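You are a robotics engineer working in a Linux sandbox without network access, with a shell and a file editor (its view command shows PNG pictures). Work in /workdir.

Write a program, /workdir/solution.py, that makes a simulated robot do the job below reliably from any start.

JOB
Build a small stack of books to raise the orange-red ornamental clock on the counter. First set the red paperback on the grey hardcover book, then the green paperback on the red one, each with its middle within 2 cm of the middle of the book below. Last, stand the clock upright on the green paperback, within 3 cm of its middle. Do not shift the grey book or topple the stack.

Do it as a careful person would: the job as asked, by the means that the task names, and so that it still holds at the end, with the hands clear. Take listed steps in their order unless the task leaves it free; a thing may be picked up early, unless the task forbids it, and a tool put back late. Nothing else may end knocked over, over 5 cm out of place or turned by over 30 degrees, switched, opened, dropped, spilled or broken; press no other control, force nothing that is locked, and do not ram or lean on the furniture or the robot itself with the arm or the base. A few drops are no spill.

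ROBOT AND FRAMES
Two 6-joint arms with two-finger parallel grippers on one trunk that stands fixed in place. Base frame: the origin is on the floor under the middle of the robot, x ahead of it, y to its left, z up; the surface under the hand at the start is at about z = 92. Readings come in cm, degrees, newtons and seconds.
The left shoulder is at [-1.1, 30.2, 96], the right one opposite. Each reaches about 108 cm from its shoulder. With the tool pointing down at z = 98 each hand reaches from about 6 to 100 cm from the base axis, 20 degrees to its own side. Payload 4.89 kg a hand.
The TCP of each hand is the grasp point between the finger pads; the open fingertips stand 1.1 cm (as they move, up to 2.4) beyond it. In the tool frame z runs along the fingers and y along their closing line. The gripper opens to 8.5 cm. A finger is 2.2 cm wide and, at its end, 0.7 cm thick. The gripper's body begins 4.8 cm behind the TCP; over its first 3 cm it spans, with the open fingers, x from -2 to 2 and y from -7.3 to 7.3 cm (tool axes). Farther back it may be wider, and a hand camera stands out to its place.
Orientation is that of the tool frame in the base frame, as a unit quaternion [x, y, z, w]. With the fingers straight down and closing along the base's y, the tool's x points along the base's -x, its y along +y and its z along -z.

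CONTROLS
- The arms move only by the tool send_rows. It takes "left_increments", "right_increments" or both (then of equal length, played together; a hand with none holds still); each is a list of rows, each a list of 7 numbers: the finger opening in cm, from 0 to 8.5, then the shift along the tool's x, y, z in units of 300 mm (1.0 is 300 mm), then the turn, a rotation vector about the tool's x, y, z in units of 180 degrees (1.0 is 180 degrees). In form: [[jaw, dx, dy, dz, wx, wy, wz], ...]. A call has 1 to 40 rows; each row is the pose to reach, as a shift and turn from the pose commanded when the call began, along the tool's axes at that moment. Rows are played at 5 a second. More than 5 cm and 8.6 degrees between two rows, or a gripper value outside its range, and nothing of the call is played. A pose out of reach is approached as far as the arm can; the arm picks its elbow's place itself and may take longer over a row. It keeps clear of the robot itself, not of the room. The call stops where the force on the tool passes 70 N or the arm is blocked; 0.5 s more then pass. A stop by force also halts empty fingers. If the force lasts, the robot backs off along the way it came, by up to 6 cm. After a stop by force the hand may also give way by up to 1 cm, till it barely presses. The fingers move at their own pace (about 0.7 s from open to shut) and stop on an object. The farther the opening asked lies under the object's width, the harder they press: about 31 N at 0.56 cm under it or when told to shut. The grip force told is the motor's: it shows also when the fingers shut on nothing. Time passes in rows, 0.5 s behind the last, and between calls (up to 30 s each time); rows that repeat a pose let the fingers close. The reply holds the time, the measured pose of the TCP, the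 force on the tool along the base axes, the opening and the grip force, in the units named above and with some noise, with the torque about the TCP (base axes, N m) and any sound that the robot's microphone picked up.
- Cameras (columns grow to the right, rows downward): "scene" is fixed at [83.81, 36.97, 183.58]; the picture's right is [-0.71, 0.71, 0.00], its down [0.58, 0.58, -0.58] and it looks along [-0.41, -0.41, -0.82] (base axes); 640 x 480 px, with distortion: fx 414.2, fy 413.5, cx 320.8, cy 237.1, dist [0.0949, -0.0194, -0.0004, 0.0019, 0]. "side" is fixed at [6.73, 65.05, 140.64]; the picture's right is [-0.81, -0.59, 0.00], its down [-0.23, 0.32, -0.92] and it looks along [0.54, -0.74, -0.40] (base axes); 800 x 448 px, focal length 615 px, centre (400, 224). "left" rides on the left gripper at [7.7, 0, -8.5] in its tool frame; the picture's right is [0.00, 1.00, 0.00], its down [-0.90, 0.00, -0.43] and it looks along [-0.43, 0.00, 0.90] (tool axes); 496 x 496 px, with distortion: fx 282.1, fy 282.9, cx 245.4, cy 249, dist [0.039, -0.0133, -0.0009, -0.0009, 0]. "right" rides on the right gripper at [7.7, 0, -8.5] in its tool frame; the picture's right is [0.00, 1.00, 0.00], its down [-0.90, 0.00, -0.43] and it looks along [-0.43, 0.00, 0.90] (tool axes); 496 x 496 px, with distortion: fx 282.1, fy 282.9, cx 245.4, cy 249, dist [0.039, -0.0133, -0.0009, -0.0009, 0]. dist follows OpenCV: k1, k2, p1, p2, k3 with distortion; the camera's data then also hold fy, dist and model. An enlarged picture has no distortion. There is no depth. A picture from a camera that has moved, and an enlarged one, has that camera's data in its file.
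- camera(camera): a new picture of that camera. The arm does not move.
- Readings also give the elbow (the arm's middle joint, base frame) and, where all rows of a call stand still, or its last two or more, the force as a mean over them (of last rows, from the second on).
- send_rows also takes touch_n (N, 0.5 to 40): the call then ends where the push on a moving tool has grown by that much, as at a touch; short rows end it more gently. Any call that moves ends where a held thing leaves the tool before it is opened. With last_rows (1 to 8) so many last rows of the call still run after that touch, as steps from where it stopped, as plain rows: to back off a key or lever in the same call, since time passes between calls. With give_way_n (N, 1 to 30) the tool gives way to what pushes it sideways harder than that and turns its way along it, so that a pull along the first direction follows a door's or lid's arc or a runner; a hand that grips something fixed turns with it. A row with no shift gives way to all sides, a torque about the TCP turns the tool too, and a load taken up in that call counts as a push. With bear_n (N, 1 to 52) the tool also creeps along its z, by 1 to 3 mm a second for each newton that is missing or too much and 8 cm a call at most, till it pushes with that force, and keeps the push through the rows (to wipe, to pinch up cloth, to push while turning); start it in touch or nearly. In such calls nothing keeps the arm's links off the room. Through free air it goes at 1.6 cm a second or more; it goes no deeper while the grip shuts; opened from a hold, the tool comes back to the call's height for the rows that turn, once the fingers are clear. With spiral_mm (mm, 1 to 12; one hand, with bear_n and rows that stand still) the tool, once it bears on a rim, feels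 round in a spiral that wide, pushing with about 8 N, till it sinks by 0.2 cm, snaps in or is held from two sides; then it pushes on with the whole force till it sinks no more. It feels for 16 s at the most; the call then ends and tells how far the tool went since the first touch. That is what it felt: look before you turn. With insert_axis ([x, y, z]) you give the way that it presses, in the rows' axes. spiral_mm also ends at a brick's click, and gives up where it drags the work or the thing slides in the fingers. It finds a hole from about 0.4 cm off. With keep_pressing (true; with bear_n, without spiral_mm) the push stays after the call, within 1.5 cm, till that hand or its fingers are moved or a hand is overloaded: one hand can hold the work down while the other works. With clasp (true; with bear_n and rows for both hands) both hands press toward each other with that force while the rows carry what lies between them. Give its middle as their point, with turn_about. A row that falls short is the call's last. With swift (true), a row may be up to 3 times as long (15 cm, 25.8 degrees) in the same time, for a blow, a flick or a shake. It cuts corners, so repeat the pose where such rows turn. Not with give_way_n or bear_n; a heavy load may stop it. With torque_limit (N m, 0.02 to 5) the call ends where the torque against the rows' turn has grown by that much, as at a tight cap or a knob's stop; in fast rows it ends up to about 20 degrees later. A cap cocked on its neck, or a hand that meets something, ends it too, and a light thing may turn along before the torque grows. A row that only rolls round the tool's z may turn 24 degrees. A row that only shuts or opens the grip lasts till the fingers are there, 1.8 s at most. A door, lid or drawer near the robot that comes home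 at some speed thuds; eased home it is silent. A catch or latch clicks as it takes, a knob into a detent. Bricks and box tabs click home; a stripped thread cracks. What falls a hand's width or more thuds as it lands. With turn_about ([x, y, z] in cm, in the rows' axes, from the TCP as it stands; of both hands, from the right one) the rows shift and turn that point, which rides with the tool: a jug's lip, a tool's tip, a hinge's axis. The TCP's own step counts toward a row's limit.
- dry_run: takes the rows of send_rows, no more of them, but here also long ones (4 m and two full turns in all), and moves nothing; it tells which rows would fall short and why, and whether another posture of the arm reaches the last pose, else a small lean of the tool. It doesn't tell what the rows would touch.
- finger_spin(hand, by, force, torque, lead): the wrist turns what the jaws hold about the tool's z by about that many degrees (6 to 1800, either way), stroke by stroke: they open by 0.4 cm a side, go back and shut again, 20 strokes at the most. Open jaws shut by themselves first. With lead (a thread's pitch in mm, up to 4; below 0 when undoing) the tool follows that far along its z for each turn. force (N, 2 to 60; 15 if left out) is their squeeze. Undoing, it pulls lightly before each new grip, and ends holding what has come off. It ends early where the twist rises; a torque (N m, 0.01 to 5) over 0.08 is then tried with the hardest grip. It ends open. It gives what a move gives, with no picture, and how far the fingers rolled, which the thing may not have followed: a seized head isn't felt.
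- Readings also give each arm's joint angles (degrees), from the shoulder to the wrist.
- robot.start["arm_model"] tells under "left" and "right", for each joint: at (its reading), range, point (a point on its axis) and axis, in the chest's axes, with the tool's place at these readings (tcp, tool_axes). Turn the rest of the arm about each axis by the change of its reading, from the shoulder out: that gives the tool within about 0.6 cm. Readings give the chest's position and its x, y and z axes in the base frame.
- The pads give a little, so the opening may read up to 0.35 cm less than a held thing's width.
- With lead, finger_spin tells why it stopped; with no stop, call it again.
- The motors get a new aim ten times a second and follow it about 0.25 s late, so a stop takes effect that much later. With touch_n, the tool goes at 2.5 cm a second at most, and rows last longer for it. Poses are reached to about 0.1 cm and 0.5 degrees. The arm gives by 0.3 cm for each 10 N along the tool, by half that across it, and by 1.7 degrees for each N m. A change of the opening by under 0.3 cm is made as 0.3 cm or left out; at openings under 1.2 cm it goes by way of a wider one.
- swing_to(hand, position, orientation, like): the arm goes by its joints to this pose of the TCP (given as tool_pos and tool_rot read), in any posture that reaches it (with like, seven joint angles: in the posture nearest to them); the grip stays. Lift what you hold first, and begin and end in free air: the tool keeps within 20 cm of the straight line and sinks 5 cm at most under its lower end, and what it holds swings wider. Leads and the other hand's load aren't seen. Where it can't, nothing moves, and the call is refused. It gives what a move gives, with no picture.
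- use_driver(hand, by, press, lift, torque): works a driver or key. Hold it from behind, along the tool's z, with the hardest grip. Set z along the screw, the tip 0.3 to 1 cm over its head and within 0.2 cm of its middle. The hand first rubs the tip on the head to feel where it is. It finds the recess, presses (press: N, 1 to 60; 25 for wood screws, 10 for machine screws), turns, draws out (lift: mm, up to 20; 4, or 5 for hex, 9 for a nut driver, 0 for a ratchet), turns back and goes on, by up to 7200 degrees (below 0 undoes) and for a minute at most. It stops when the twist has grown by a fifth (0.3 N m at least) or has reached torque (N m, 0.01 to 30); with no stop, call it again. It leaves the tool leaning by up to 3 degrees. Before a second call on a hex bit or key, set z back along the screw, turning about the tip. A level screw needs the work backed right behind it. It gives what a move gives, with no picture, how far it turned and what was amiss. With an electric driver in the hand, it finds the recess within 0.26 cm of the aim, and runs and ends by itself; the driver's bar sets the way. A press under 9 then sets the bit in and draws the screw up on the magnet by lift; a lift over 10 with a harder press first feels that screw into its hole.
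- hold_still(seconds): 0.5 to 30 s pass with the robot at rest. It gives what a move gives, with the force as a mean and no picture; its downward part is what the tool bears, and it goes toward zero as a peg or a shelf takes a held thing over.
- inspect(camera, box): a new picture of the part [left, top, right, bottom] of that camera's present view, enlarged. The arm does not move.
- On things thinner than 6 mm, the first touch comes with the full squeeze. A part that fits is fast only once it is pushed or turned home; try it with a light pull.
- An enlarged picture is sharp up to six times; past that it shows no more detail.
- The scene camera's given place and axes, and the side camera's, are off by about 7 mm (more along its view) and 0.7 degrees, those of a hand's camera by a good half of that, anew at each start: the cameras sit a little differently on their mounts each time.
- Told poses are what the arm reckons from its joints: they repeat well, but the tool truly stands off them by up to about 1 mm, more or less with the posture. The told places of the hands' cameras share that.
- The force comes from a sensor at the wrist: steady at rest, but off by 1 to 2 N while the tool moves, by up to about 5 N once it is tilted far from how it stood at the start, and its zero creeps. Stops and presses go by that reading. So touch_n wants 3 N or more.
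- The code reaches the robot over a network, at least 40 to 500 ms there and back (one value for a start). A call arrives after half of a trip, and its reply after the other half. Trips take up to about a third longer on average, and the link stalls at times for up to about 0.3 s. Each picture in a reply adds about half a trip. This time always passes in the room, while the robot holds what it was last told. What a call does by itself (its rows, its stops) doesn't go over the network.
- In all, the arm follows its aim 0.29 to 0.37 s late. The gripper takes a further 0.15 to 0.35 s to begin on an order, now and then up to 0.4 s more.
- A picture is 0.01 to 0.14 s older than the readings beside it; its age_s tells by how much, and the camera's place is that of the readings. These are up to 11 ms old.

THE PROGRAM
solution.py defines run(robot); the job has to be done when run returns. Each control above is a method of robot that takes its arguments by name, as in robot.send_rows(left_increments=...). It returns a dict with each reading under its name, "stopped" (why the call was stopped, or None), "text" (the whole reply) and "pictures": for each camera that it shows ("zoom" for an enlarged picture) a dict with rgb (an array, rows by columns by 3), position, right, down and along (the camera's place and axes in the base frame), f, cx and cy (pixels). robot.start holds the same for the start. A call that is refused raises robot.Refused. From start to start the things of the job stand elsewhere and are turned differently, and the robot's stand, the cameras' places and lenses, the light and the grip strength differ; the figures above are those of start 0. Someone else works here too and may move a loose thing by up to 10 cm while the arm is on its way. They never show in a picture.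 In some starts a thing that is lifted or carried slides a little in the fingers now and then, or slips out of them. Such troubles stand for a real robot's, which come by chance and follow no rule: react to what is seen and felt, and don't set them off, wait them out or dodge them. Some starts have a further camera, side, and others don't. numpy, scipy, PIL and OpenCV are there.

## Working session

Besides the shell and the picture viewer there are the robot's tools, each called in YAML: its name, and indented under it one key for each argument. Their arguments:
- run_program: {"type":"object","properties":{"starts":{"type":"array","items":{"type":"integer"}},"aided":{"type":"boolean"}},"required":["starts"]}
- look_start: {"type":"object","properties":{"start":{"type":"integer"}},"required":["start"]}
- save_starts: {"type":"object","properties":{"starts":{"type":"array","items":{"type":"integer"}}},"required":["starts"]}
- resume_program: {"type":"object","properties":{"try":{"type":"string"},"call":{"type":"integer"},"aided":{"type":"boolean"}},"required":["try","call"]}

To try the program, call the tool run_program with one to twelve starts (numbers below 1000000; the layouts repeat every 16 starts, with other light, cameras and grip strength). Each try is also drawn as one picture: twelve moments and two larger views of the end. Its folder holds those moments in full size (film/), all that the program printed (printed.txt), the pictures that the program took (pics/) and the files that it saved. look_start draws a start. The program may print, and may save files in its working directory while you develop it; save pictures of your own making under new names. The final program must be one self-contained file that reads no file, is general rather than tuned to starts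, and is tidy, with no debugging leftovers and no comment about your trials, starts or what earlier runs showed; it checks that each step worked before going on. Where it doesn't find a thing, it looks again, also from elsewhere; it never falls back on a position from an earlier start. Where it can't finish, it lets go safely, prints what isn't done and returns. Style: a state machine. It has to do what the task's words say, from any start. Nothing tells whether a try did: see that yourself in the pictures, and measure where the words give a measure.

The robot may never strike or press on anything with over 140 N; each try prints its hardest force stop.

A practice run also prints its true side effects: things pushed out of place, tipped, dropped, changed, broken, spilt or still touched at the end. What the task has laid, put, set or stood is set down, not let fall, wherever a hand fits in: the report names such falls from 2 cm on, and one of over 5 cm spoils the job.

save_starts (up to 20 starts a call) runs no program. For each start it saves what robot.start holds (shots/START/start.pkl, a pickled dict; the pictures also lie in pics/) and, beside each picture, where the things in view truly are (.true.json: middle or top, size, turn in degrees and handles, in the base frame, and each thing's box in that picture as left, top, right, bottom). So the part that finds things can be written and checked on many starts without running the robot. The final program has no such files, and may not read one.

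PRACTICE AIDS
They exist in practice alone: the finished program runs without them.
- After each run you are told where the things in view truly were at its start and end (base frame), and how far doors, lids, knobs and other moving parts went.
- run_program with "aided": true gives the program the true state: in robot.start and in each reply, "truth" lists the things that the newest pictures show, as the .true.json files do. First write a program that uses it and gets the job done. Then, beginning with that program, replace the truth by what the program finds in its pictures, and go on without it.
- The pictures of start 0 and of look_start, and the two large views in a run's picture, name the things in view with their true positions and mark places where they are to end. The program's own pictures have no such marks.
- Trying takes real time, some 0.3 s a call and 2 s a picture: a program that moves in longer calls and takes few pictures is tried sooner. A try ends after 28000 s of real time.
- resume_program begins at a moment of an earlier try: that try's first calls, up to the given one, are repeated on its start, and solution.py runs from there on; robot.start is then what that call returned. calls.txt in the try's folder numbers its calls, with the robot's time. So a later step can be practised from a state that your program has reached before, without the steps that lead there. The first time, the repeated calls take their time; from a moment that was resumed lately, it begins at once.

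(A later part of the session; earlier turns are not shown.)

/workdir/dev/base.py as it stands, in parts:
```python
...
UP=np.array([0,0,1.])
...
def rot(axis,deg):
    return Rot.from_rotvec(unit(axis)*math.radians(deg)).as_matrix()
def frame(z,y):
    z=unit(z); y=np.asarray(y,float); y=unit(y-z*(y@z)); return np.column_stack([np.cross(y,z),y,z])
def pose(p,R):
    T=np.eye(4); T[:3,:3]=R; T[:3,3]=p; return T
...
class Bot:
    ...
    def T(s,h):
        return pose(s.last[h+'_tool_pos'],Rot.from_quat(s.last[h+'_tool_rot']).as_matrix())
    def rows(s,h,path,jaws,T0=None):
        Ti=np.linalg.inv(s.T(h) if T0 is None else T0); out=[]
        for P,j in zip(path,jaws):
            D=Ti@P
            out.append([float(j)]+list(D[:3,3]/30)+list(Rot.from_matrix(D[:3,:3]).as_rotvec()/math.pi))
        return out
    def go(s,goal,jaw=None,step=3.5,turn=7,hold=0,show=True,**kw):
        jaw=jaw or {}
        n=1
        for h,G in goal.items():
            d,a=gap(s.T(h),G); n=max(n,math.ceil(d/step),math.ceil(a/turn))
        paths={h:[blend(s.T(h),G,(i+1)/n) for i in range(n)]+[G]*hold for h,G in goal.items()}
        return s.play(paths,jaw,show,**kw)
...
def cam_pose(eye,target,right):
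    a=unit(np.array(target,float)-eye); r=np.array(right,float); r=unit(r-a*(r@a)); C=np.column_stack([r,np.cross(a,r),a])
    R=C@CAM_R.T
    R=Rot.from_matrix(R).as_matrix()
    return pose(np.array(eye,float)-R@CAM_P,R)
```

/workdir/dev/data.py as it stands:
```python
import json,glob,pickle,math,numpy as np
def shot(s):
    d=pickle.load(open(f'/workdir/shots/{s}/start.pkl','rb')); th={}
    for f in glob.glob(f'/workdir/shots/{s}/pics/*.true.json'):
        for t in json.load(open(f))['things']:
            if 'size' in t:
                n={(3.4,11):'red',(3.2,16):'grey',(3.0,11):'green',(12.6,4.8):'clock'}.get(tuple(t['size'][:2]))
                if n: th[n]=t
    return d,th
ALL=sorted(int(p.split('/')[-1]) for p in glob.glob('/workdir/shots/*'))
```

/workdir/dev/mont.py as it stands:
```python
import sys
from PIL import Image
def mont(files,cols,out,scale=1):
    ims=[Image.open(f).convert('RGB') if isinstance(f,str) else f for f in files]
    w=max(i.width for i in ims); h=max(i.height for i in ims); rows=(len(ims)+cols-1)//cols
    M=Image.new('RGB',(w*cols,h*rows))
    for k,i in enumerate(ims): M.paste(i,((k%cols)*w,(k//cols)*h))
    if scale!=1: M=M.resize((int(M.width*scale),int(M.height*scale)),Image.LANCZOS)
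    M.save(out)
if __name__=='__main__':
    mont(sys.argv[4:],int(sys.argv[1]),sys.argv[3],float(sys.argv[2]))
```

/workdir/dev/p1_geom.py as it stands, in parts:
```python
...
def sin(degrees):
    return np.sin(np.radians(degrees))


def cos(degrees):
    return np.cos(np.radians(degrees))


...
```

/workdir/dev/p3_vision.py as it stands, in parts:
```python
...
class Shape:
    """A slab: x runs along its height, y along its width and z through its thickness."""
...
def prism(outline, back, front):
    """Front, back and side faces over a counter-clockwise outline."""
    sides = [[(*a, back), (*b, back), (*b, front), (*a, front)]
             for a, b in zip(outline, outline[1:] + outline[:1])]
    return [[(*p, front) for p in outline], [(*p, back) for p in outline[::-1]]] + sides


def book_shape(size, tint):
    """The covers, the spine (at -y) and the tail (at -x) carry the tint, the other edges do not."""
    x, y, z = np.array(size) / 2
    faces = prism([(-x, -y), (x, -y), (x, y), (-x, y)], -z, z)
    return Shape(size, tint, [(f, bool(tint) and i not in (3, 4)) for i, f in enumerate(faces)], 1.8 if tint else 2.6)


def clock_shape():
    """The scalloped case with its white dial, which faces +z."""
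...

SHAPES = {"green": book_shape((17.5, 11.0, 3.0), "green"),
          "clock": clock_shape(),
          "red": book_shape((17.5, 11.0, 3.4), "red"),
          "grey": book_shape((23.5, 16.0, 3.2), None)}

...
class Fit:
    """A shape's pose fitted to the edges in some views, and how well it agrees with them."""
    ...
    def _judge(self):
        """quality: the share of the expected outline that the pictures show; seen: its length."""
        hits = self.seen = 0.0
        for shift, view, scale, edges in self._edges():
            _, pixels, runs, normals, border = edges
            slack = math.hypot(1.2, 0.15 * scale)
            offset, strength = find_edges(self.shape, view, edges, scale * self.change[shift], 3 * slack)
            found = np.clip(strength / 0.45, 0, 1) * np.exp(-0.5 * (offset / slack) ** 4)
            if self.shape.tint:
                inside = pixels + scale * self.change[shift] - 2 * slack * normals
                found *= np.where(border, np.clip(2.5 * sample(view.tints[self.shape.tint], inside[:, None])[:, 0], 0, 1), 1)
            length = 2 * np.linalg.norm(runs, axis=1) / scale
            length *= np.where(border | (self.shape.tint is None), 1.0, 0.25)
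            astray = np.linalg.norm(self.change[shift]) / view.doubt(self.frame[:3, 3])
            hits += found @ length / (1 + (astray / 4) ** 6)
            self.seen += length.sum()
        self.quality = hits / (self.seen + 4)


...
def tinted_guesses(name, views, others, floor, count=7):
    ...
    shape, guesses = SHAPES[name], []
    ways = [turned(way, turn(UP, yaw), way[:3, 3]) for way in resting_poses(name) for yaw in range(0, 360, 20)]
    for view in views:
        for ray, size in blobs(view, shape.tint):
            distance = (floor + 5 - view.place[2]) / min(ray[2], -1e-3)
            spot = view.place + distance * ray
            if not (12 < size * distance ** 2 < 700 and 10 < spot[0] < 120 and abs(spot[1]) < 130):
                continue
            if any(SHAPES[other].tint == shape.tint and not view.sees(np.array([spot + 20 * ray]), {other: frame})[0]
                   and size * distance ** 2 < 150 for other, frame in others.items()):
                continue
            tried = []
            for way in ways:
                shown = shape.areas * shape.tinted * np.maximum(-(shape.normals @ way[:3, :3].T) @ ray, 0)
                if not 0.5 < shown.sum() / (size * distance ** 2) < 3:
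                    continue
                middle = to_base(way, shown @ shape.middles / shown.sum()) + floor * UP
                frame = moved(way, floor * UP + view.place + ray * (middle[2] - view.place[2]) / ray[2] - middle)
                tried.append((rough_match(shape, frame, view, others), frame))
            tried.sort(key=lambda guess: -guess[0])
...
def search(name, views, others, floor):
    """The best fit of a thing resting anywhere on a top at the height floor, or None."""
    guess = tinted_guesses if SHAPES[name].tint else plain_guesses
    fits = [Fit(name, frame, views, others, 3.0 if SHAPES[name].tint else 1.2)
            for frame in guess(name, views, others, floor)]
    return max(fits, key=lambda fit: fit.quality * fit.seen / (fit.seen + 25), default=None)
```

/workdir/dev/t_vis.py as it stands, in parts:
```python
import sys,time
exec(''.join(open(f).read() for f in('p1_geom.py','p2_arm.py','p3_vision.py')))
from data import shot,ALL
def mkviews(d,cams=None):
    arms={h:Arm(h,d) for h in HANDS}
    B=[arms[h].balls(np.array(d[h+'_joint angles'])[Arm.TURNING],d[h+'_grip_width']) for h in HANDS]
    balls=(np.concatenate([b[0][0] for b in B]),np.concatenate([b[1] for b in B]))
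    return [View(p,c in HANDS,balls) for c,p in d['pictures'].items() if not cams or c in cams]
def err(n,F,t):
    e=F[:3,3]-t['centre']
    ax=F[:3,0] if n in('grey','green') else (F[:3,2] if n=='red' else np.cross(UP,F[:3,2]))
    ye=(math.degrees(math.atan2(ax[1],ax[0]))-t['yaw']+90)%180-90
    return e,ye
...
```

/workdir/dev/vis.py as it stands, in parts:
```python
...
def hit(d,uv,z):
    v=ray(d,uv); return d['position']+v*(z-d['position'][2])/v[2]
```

View /tmp/a.png

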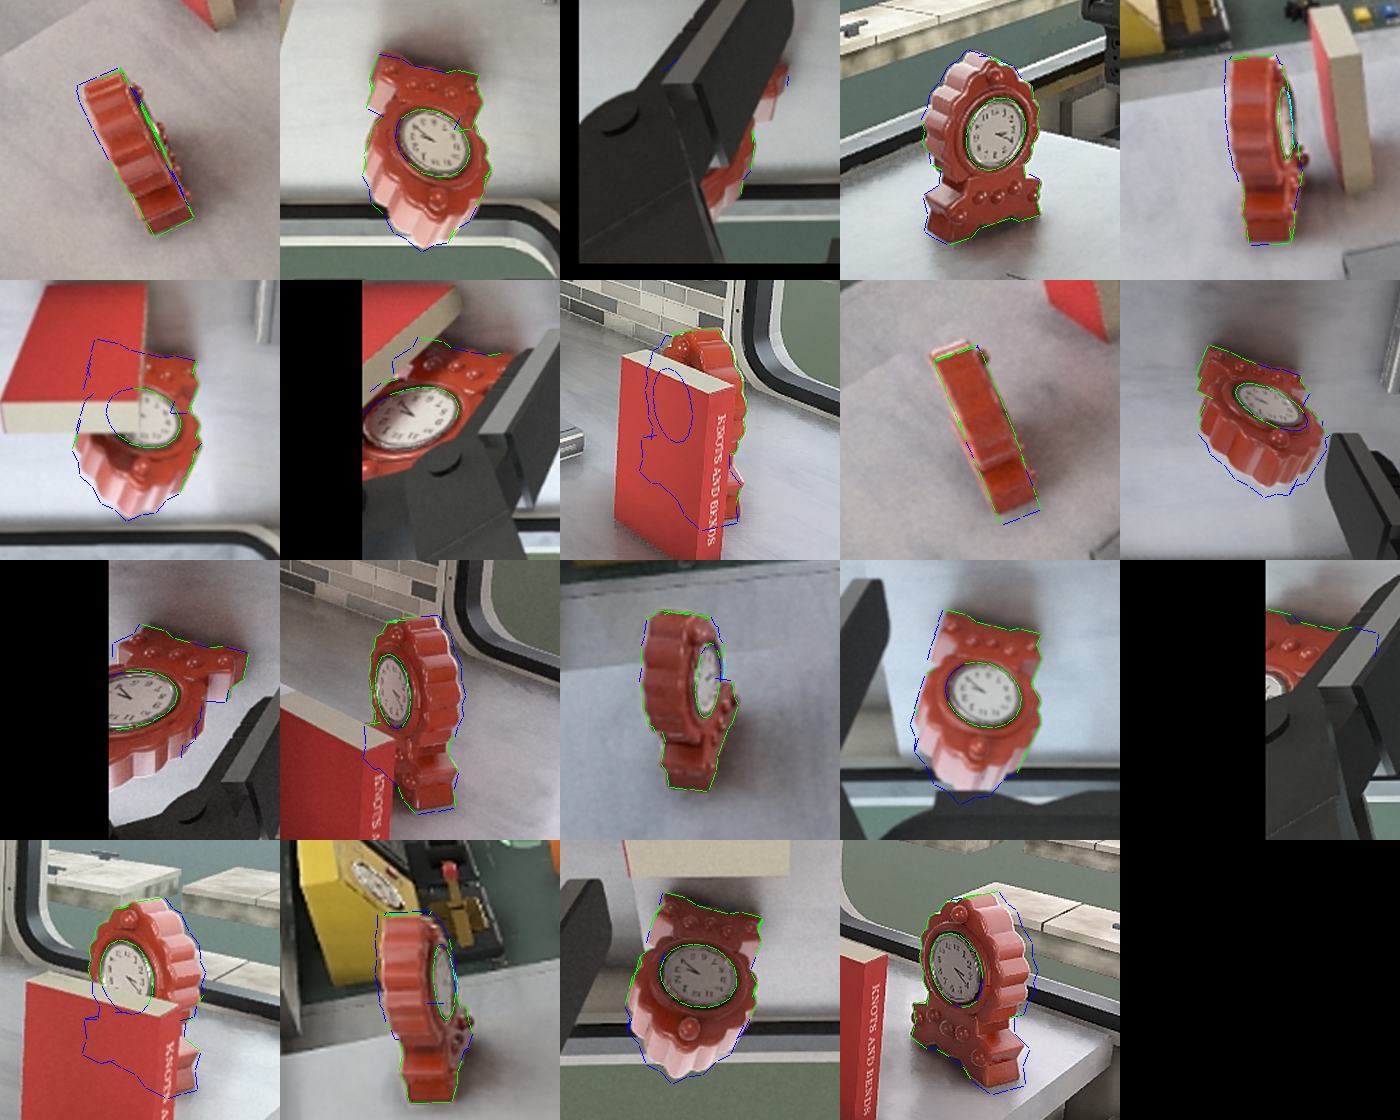

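```bash
cd /workdir/dev; cat > t_clock.py <<'E'
import sys; sys.argv=['x']
exec(open('t_vis.py').read().split("if __name__")[0])
D=[]
for s in ALL[:32:1]:
    d,th=shot(s); V=mkviews(d); o={}
    if s%16!=6: o['red']=search('red',V,{},92).frame
    f=search('clock',V,o,92); D.append((V,o,f.frame,th['clock']))
def mk(back,front,sb,sf,dr,dz,dh):
    side = [(17.7, 1.3), (17.4, 2.5), (15.8, 3.6), (14.9, 4.9), (13.4, 5.2), (12.3, 6.0), (11.1, 5.6),
            (10.0, 6.0), (8.7, 5.2), (7.3, 5.0), (6.5, 3.9), (4.8, 4.0), (4.1, 6.2), (1.8, 5.6),
            (0.0, 6.2), (0.0, 3.3), (0.8, 2.0)]
    o = [(18.6, 0.0)] + side + [(h, -w) for h, w in side[::-1]]
    faces = prism([(h*(1-sb/18.6) - 9.3, w*(1-sf/6)) for h, w in o], back, front)
    dial = [(dh + dr * cos(a), dr * sin(a), dz) for a in range(0, 360, 20)]
    return Shape((18.6, 12.6, 4.8), "red", [(f, True) for f in faces] + [(dial, False)], 2.2)
def ev(p):
    SHAPES['clock']=mk(*p); Q=[];E=[]
    for V,o,F,t in D:
        f=Fit('clock',F,V,o,0.5); Q.append(f.quality); e,y=err('clock',f.frame,t); E.append(np.r_[e@f.frame[:3,1:3],y])
    return np.mean(Q),np.min(Q),np.mean(E,0),np.std(E,0)
np.set_printoptions(precision=2,suppress=True)
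p=np.array([-2.4,1.9,0,0,3.8,2.2,1.45]); best=ev(p); print(best)
for step in(0.2,0.2,0.1):
    for i in range(7):
        for sg in(1,-1):
            while True:
                q=p.copy(); q[i]+=sg*step; r=ev(q)
                if r[0]>best[0]+0.002: p,best=q,r
                else: break
    print(p,best,flush=True)
E
python3 t_clock.py
```

```text
(np.float64(0.5899517353767372), np.float64(0.357804928147171), array([-0.12,  0.07, -0.31]), array([0.41, 0.46, 2.3 ]))
[-1.8   1.9   0.4   0.2   3.6   2.2   1.45] (np.float64(0.7109726199981174), np.float64(0.451998119218788), array([-0.13,  0.22,  0.28]), array([0.44, 0.44, 1.22]))
[-2.    1.9   0.4   0.2   3.6   2.2   1.65] (np.float64(0.7186263035070241), np.float64(0.48540981041634307), array([-0.15,  0.34,  0.44]), array([0.41, 0.45, 1.23]))
[-2.    1.9   0.4   0.2   3.6   2.2   1.65] (np.float64(0.7186263035070241), np.float64(0.48540981041634307), array([-0.15,  0.34,  0.44]), array([0.41, 0.45, 1.23]))
```

```bash
cd /workdir/dev; python3 - <<'E'
s=open('p3_vision.py').read()
a=s.index("    side = [(17.7, 1.3)"); b=s.index('    return Shape((18.6')
s=s[:a]+'''    side = [(17.3, 1.3), (17.0, 2.4), (15.5, 3.5), (14.6, 4.7), (13.1, 5.0), (12.0, 5.8), (10.9, 5.4),
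            (9.8, 5.8), (8.5, 5.0), (7.1, 4.8), (6.4, 3.8), (4.7, 3.9), (4.0, 6.0), (1.8, 5.4),
            (0.0, 6.0), (0.0, 3.2), (0.8, 1.9)]
    outline = [(18.2, 0.0)] + side + [(height, -width) for height, width in side[::-1]]
    faces = prism([(height - 9.3, width) for height, width in outline], -2.0, 1.9)
    dial = [(1.65 + 3.6 * cos(a), 3.6 * sin(a), 2.2) for a in range(0, 360, 20)]
'''+s[b:]
a=s.index("            if any(SHAPES[other].tint == shape.tint"); b=s.index("            tried = []")
s=s[:a]+s[b:]
s=s.replace('''SHAPES = {"green": book_shape((17.5, 11.0, 3.0), "green"),
          "clock": clock_shape(),
          "red": book_shape((17.5, 11.0, 3.4), "red"),
''','''SHAPES = {"green": book_shape((17.5, 11.0, 3.0), "green"),
          "red": book_shape((17.5, 11.0, 3.4), "red"),
          "clock": clock_shape(),
''')
open('p3_vision.py','w').write(s)
from vis import *; from data import *
from mont import mont
d,th=shot(0); print(hit(d['pictures']['scene'],(437,193),79.7))
d,th=shot(4); print(hit(d['pictures']['scene'],(178,205),79.7))
d,th=shot(1); print(hit(d['pictures']['scene'],(1169-640,260),79.7))
ims=[Image.open(f'../shots/{s}/pics/000_scene.png') for s in(8,22,38,54,70,86)]
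mont(ims,3,'/tmp/a.png',0.8)
E
python3 t_vis.py $(seq 16 31) 38 54
```

```text
[-7.6485063  -0.17785197 79.7       ]
[-6.78183643 -0.90932239 79.7       ]
[-12.09489864  -0.68238661  79.7       ]
{'side': 1.0, 'limits': array([[-170.,  170.],
       [ -95.,  112.],
       [   2.,  164.],
       [ -66.,  273.],
       [-170.,  170.],
       [-175.,  175.]]), 'base': array([  5.99,  42.02,  96.01]), 'shoulder': np.float64(13.799669000000003), 'elbow': np.float64(0.698767000000003), 'offset': np.float64(13.395711000000002), 'upper': np.float64(42.49912703808227), 'fore': np.float64(39.202787944971085), 'wrist': np.float64(10.001342000000003), 'tool': np.float64(24.205328)}
[[  44.78    4.03  108.92]
 [  58.93   26.99  105.94]] [[  45.1    1.8  123.6  170.4  125.5  119.7]
 [ -11.5    5.3   99.7   97.3   60.6 -105.7]]
[[ 44.79  -3.98 108.91]
 [ 58.93 -26.95 105.94]] [[  45.1    1.8  123.6  170.4  125.5  119.7]
 [ -11.5    5.3   99.7   97.3   60.6 -105.7]]
 16 green   0.3  -0.1 -0.0   1.6 q0.96 257 | red  -0.6   0.0  0.1   0.1 q0.96 182 | clock  -0.8  -0.2 -0.0  -0.1 q0.79 228 | grey  -0.1   0.3 -0.0  -0.1 q0.79 588 |  1.7s
 17 green   0.2  -0.5 -0.0   1.9 q0.93 243 | red  -0.1   0.1  0.0  -0.1 q0.90 231 | clock  -1.4  -0.3 -0.0  -0.2 q0.81 261 | grey  -0.5   0.4 -0.0  -0.1 q0.80 514 |  1.5s
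 18 green  -0.9   0.1  0.0   2.4 q0.87 247 | red   0.1  -0.0  0.1   0.3 q0.89 229 | clock   0.4   1.0  0.0   3.2 q0.66 279 | grey  -0.9   0.1  0.0   0.5 q0.82 618 |  1.6s
 19 green   0.3  -0.4 -0.0   2.6 q0.97 265 | red   0.4   0.0  0.0   1.2 q0.91 191 | clock  -0.2  -0.0 -0.0   0.8 q0.80 275 | grey   0.1  -0.2 -0.0   0.3 q0.80 613 |  1.4s
 20 green  -0.1  -0.3 -0.0   2.4 q0.95 257 | red   0.1   0.0  0.1  -0.1 q0.93 192 | clock  -0.3   0.2 -0.0   0.8 q0.78 176 | grey  -0.6   0.1 -0.0   0.0 q0.86 580 |  1.4s
 21 green   0.3  -0.5 -0.0   1.9 q0.81 217 | red   0.1  -0.1  0.0  -0.2 q0.95 201 | clock  -1.1  -0.9  0.0  -1.1 q0.72 206 | grey  -0.1  -0.2 -0.0  -0.3 q0.79 578 |  1.5s
 22 green   0.5  -0.4 -0.0   2.1 q0.77 197 | red  14.6  63.6 14.4  11.5 q0.48 165 | clock   0.1   0.3  0.0  -1.0 q0.74 169 | grey   0.6   0.5 -0.0   0.3 q0.73 352 |  1.4s
 23 green   0.0  -0.3 -0.0   1.9 q0.97 224 | red  -0.5  -0.3  0.0   0.2 q0.88 158 | clock  -0.6  -0.4  0.0  -0.0 q0.81 243 | grey  -0.6  -0.3  0.0  -0.5 q0.85 565 |  1.5s
 24 green   0.4  -0.5 -0.0   2.5 q0.95 184 | red   0.1   0.2  0.1  -0.2 q0.93 157 | clock  -0.8   0.2 -0.0   0.5 q0.73 219 | grey  -0.4  -0.4 -0.0   0.2 q0.80 427 |  1.3s
 25 green   0.6   0.1 -0.0   2.6 q0.91 192 | red   0.4  -0.1  0.1  -0.1 q0.91 224 | clock  -0.5   0.4  0.0   0.5 q0.77 290 | grey   0.1   1.0 -0.0   0.2 q0.74 503 |  1.6s
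 26 green   0.1  -0.2 -0.0   2.0 q0.96 222 | red  -0.2   0.1  0.0   0.2 q0.94 213 | clock  -0.9  -0.0  0.0  -0.8 q0.71 221 | grey  -0.8  -0.2  0.0  -0.5 q0.79 623 |  1.3s
 27 green  -0.1  -0.5 -0.0   2.2 q0.92 233 | red   0.3  -0.2  0.1  -0.1 q0.94 205 | clock   0.3  -0.2  0.0  -0.6 q0.72 246 | grey  -0.5   0.5 -0.0   0.2 q0.71 558 |  1.4s
 28 green   0.5  -0.1 -0.0   1.9 q0.92 227 | red  -0.1   0.2  0.0   0.2 q0.92 202 | clock  -0.2  -0.1 -0.0   1.1 q0.78 247 | grey  -0.0   0.1 -0.0  -0.2 q0.82 596 |  1.5s
 29 green   0.7   0.1 -0.0   2.0 q0.96 216 | red   0.3  -0.2  0.0   0.1 q0.95 181 | clock   0.1   0.2 -0.0   0.3 q0.82 205 | grey  -0.2  -0.0 -0.0  -0.2 q0.84 578 |  1.5s
 30 green   0.2   0.1 -0.0   1.9 q0.93 194 | red  -0.3  -0.1  0.1  -0.2 q0.83 180 | clock  -0.3  -0.3  0.0  -0.4 q0.75 230 | grey  -0.2  -0.4 -0.0  -0.3 q0.79 576 |  1.6s
 31 green   0.5   0.5  0.0   2.5 q0.97 227 | red   0.3   0.2  0.1  -0.4 q0.92 202 | clock   0.5   0.0  0.0   0.8 q0.72 210 | grey  -0.0   0.3 -0.0   0.3 q0.79 615 |  1.3s
 38 green   0.5   0.2  0.0   2.2 q0.79 186 | red  13.1  62.6 14.3   8.3 q0.51 174 | clock  -0.0  -0.2 -0.0  -0.4 q0.74 173 | grey   0.3   1.4 -0.0   0.0 q0.72 384 |  1.4s
 54 green   0.5   0.4 -0.0   2.2 q0.94 141 | red  12.7  63.5 14.4  37.7 q0.43 207 | clock  -0.6  -0.1  0.0   0.6 q0.84 182 | grey  -0.4  -0.4 -0.0   0.3 q0.81 492 |  1.2s
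```

View /tmp/a.png

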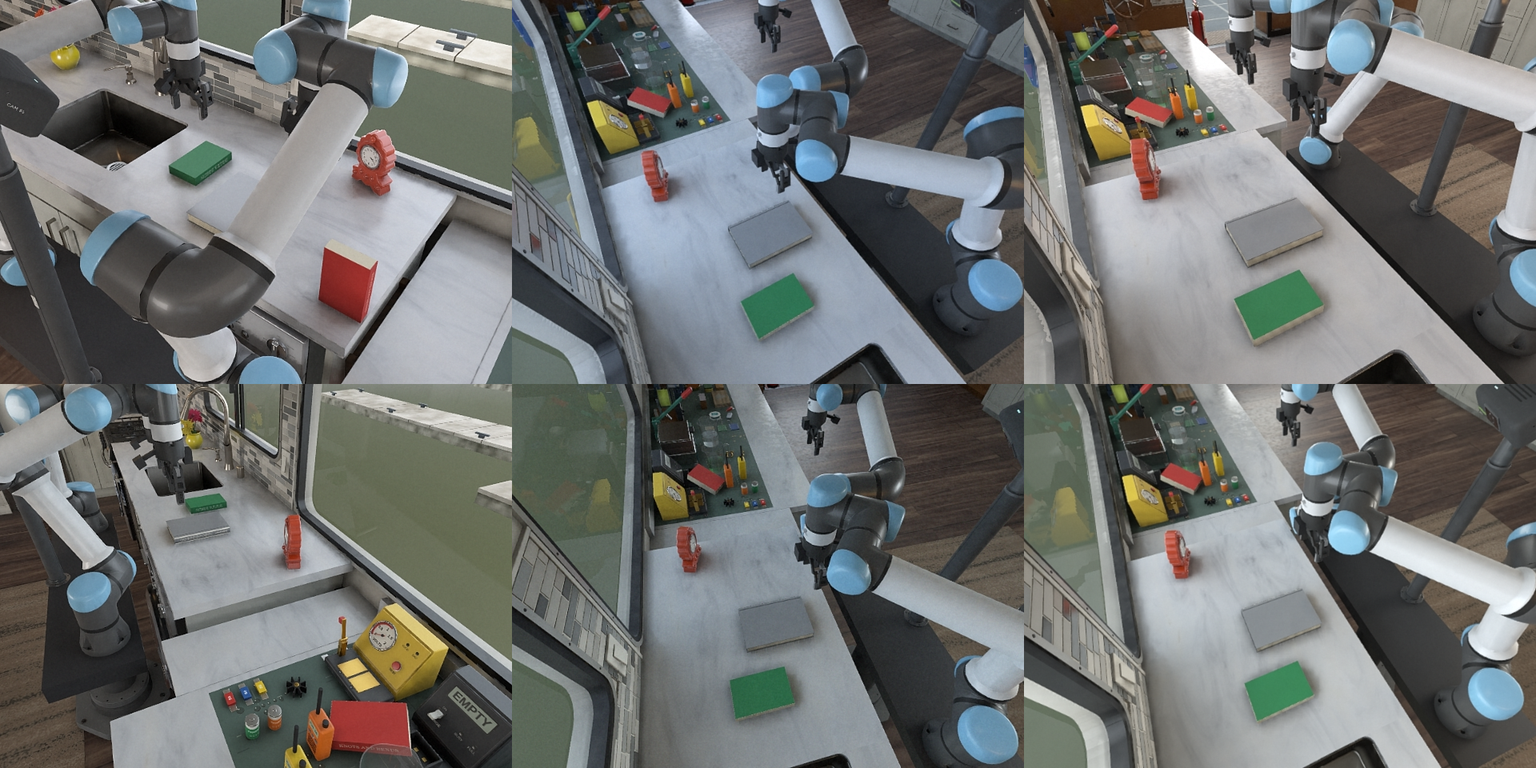

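```bash
cd /workdir/dev; cat > e5.py <<'E'
import pickle
def run(robot):
    b=Bot(robot)
    c=np.array([62.2,-104.3,86.4]); seen={}
    def tryto(h,T,**k):
        t=robot.dry_run(**{h+'_increments':b.rows(h,[T],[8.5])})['text']; print(t)
        if t.startswith('every'): b.go({h:T},show=False,**k); return True
    b.go({'right':pose([40,-70,125],rot(UP,-40)@b.T('right')[:3,:3])},show=False)
    for eye,tg in (([45,-85,128],c),([52,-94,118],c-[4,-4,0]),([58,-76,112],c),([68,-84,118],c),([36,-110,118],c),([42,-88,108],c)):
        eye=np.array(eye,float); a=tg-eye
        if tryto('right',cam_pose(eye,tg,np.cross(UP,a))):
            r=robot.camera(camera='right')
            for t in r['truth']: seen[t['name']+str(t['centre'])]=t
    for t in seen.values(): print({k:v for k,v in t.items() if k not in('box',)})
E
cat base.py e5.py > ../solution.py
```

```text
(no output)
```

run_program:
  starts: [6]
  aided: true

```text
start 6: the program ran to its end; ended at 21 s after 19 calls; force stops 0; side effects: none; picture: runs/008_start6/film.png
truly, at the start (base frame, cm): paperback middle [62.2, -104.3, 86.4], turned 142.0 degrees; book middle [48.7, -4.0, 93.6], turned -180.0 degrees; paperback middle [58.7, 18.0, 93.5], turned 178.0 degrees; ceramic clock middle [74.6, -40.8, 101.3], turned -108.0 degrees
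truly, at the end (base frame, cm): paperback middle [62.2, -104.3, 86.4], turned 142.0 degrees; book middle [48.7, -4.0, 93.6], turned -180.0 degrees; paperback middle [58.7, 18.0, 93.5], turned 178.0 degrees; ceramic clock middle [74.6, -40.8, 101.3], turned -108.0 degrees; orange handheld radio middle [49.9, -102.4, 92.0], turned -91.0 degrees; orange flashlight cell middle [43.0, -93.0, 84.9], turned 0.0 degrees; rubber pump impeller middle [53.0, -86.0, 83.1], turned 0.0 degrees; yellow handheld radio middle [41.1, -108.0, 92.0], turned -90.0 degrees; green flashlight cell middle [37.0, -93.0, 84.9], turned 0.0 degrees; yellow fuse middle [44.0, -82.0, 82.5], turned 90.0 degrees; tester plus contact arm middle [70.0, -80.6, 95.4], turned to 100.0 degrees (shut 0.0, open 100.0); blue fuse middle [39.5, -82.0, 82.5], turned 90.0 degrees; jug of green brass cleaning solution middle [53.5, -119.0, 89.2], turned -160.0 degrees; red fuse middle [35.0, -82.0, 82.5], turned 90.0 degrees; tester button middle [77.3, -95.0, 90.4], slid to -0.0 (shut 0.0, open 0.3); charging dock switch middle [75.7, -109.5, 90.2], turned to -25.0 degrees (shut -25.0, open 25.0)
truly, parts that move: tester plus contact arm turns from 0 (shut) to 100 (open) degrees: 100 at the start, 100 to 100 on the way, 100 at the end; tester button slides from 0 (shut) to 3 (open) mm: -0 at the start, -0 to -0 on the way, -0 at the end; charging dock switch turns from -25 (shut) to 25 (open) degrees: -25 at the start, -25 to -25 on the way, -25 at the end
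_top_z': [92.0, 95.2]}
{'name': 'paperback', 'centre': [58.7, 18.0, 93.5], 'size': [3.0, 11.0, 17.5], 'yaw': 178.0, 'tilt': 90, 'foot_top_z': [92.0, 95.0]}
{'name': 'ceramic clock', 'centre': [74.6, -40.8, 101.3], 'size': [12.6, 4.8, 18.6], 'yaw': -108.0, 'tilt': 0, 'foot_top_z': [92.0, 110.6]}
{'name': 'tester plus contact arm', 'centre': [70.0, -80.6, 95.4], 'handles': [[70.0, -79.9, 96.5]], 'moves': 'turns', 'axis': [-1.0, 0.0, 0.0], 'pivot': [70.0, -81.9, 90.8], 'now': 100.0, 'shut_open': [0.0, 100.0]}
{'name': 'orange handheld radio', 'centre': [49.9, -102.4, 92.0], 'size': [5.8, 3.6, 20.0], 'yaw': -91.0, 'tilt': 0, 'foot_top_z': [82.0, 102.0]}
{'name': 'orange flashlight cell', 'centre': [43.0, -93.0, 84.9], 'size': [3.3, 3.3, 5.9], 'yaw': 0.0, 'tilt': 0, 'foot_top_z': [82.0, 87.9]}
{'name': 'yellow handheld radio', 'centre': [41.1, -108.0, 92.0], 'size': [5.8, 3.6, 20.0], 'yaw': -90.0, 'tilt': 0, 'foot_top_z': [82.0, 102.0]}
{'name': 'rubber pump impeller', 'centre': [53.0, -86.0, 83.1], 'size': [5.4, 5.4, 2.2], 'yaw': 0.0, 'tilt': 0, 'foot_top_z': [82.0, 84.2]}
{'name': 'green flashlight cell', 'centre': [37.0, -93.0, 84.9], 'size': [3.3, 3.3, 5.9], 'yaw': 0.0, 'tilt': 0, 'foot_top_z': [82.0, 87.9]}
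{'name': 'yellow fuse', 'centre': [44.0, -82.0, 82.5], 'size': [7.2, 2.2, 1.1], 'yaw': 90.0, 'tilt': 0, 'foot_top_z': [82.0, 83.1]}
{'name': 'tester button', 'centre': [77.3, -95.0, 90.4], 'handles': [[77.0, -95.0, 90.6]], 'moves': 'slides', 'axis': [0.82, 0.0, -0.58], 'now': -0.0, 'shut_open': [0.0, 0.3]}
{'name': 'blue fuse', 'centre': [39.5, -82.0, 82.5], 'size': [7.2, 2.2, 1.1], 'yaw': 90.0, 'tilt': 0, 'foot_top_z': [82.0, 83.1]}
{'name': 'jug of green brass cleaning solution', 'centre': [53.5, -119.0, 89.2], 'size': [17.3, 12.0, 14.5], 'yaw': -160.0, 'tilt': 0, 'foot_top_z': [82.0, 96.5], 'handles': [[45.9, -121.7, 90.0]]}
{'name': 'red fuse', 'centre': [35.0, -82.0, 82.5], 'size': [7.2, 2.2, 1.1], 'yaw': 90.0, 'tilt': 0, 'foot_top_z': [82.0, 83.1]}
{'name': 'charging dock switch', 'centre': [75.7, -109.5, 90.2], 'handles': [[75.0, -109.5, 90.3]], 'moves': 'turns', 'axis': [0.0, 1.0, 0.0], 'pivot': [77.1, -109.5, 89.9], 'now': -25.0, 'shut_open': [-25.0, 25.0]}
{'name': 'tarnished brass hose barb', 'centre': [52.0, -132.0, 83.9], 'size': [3.0, 2.6, 3.9], 'yaw': 96.0, 'tilt': 0, 'foot_top_z': [82.0, 85.9]}
{'name': 'tarnished brass shackle', 'centre': [44.5, -131.9, 82.7], 'size': [5.8, 4.9, 1.5], 'yaw': 88.0, 'tilt': 4, 'foot_top_z': [81.7, 83.6]}
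```

```bash
cd /workdir/runs/008_start6; head -7 printed.txt | cut -c1-200; cd pics; python3 - <<'E'
import glob,sys; sys.path.insert(0,'/workdir/dev')
from mont import mont; from PIL import Image
mont([Image.open(f).rotate(180) for f in sorted(glob.glob('*_right.png'))[1:]],3,'/tmp/a.png')
E
```

```text
every row is in reach
every row is in reach
every row is in reach
every row is in reach
every row is in reach
every row is in reach
{'name': 'paperback', 'centre': [62.2, -104.3, 86.4], 'size': [3.4, 11.0, 17.5], 'yaw': 142.0, 'tilt': 109, 'foot_top_z': [82.0, 90.8]}
```

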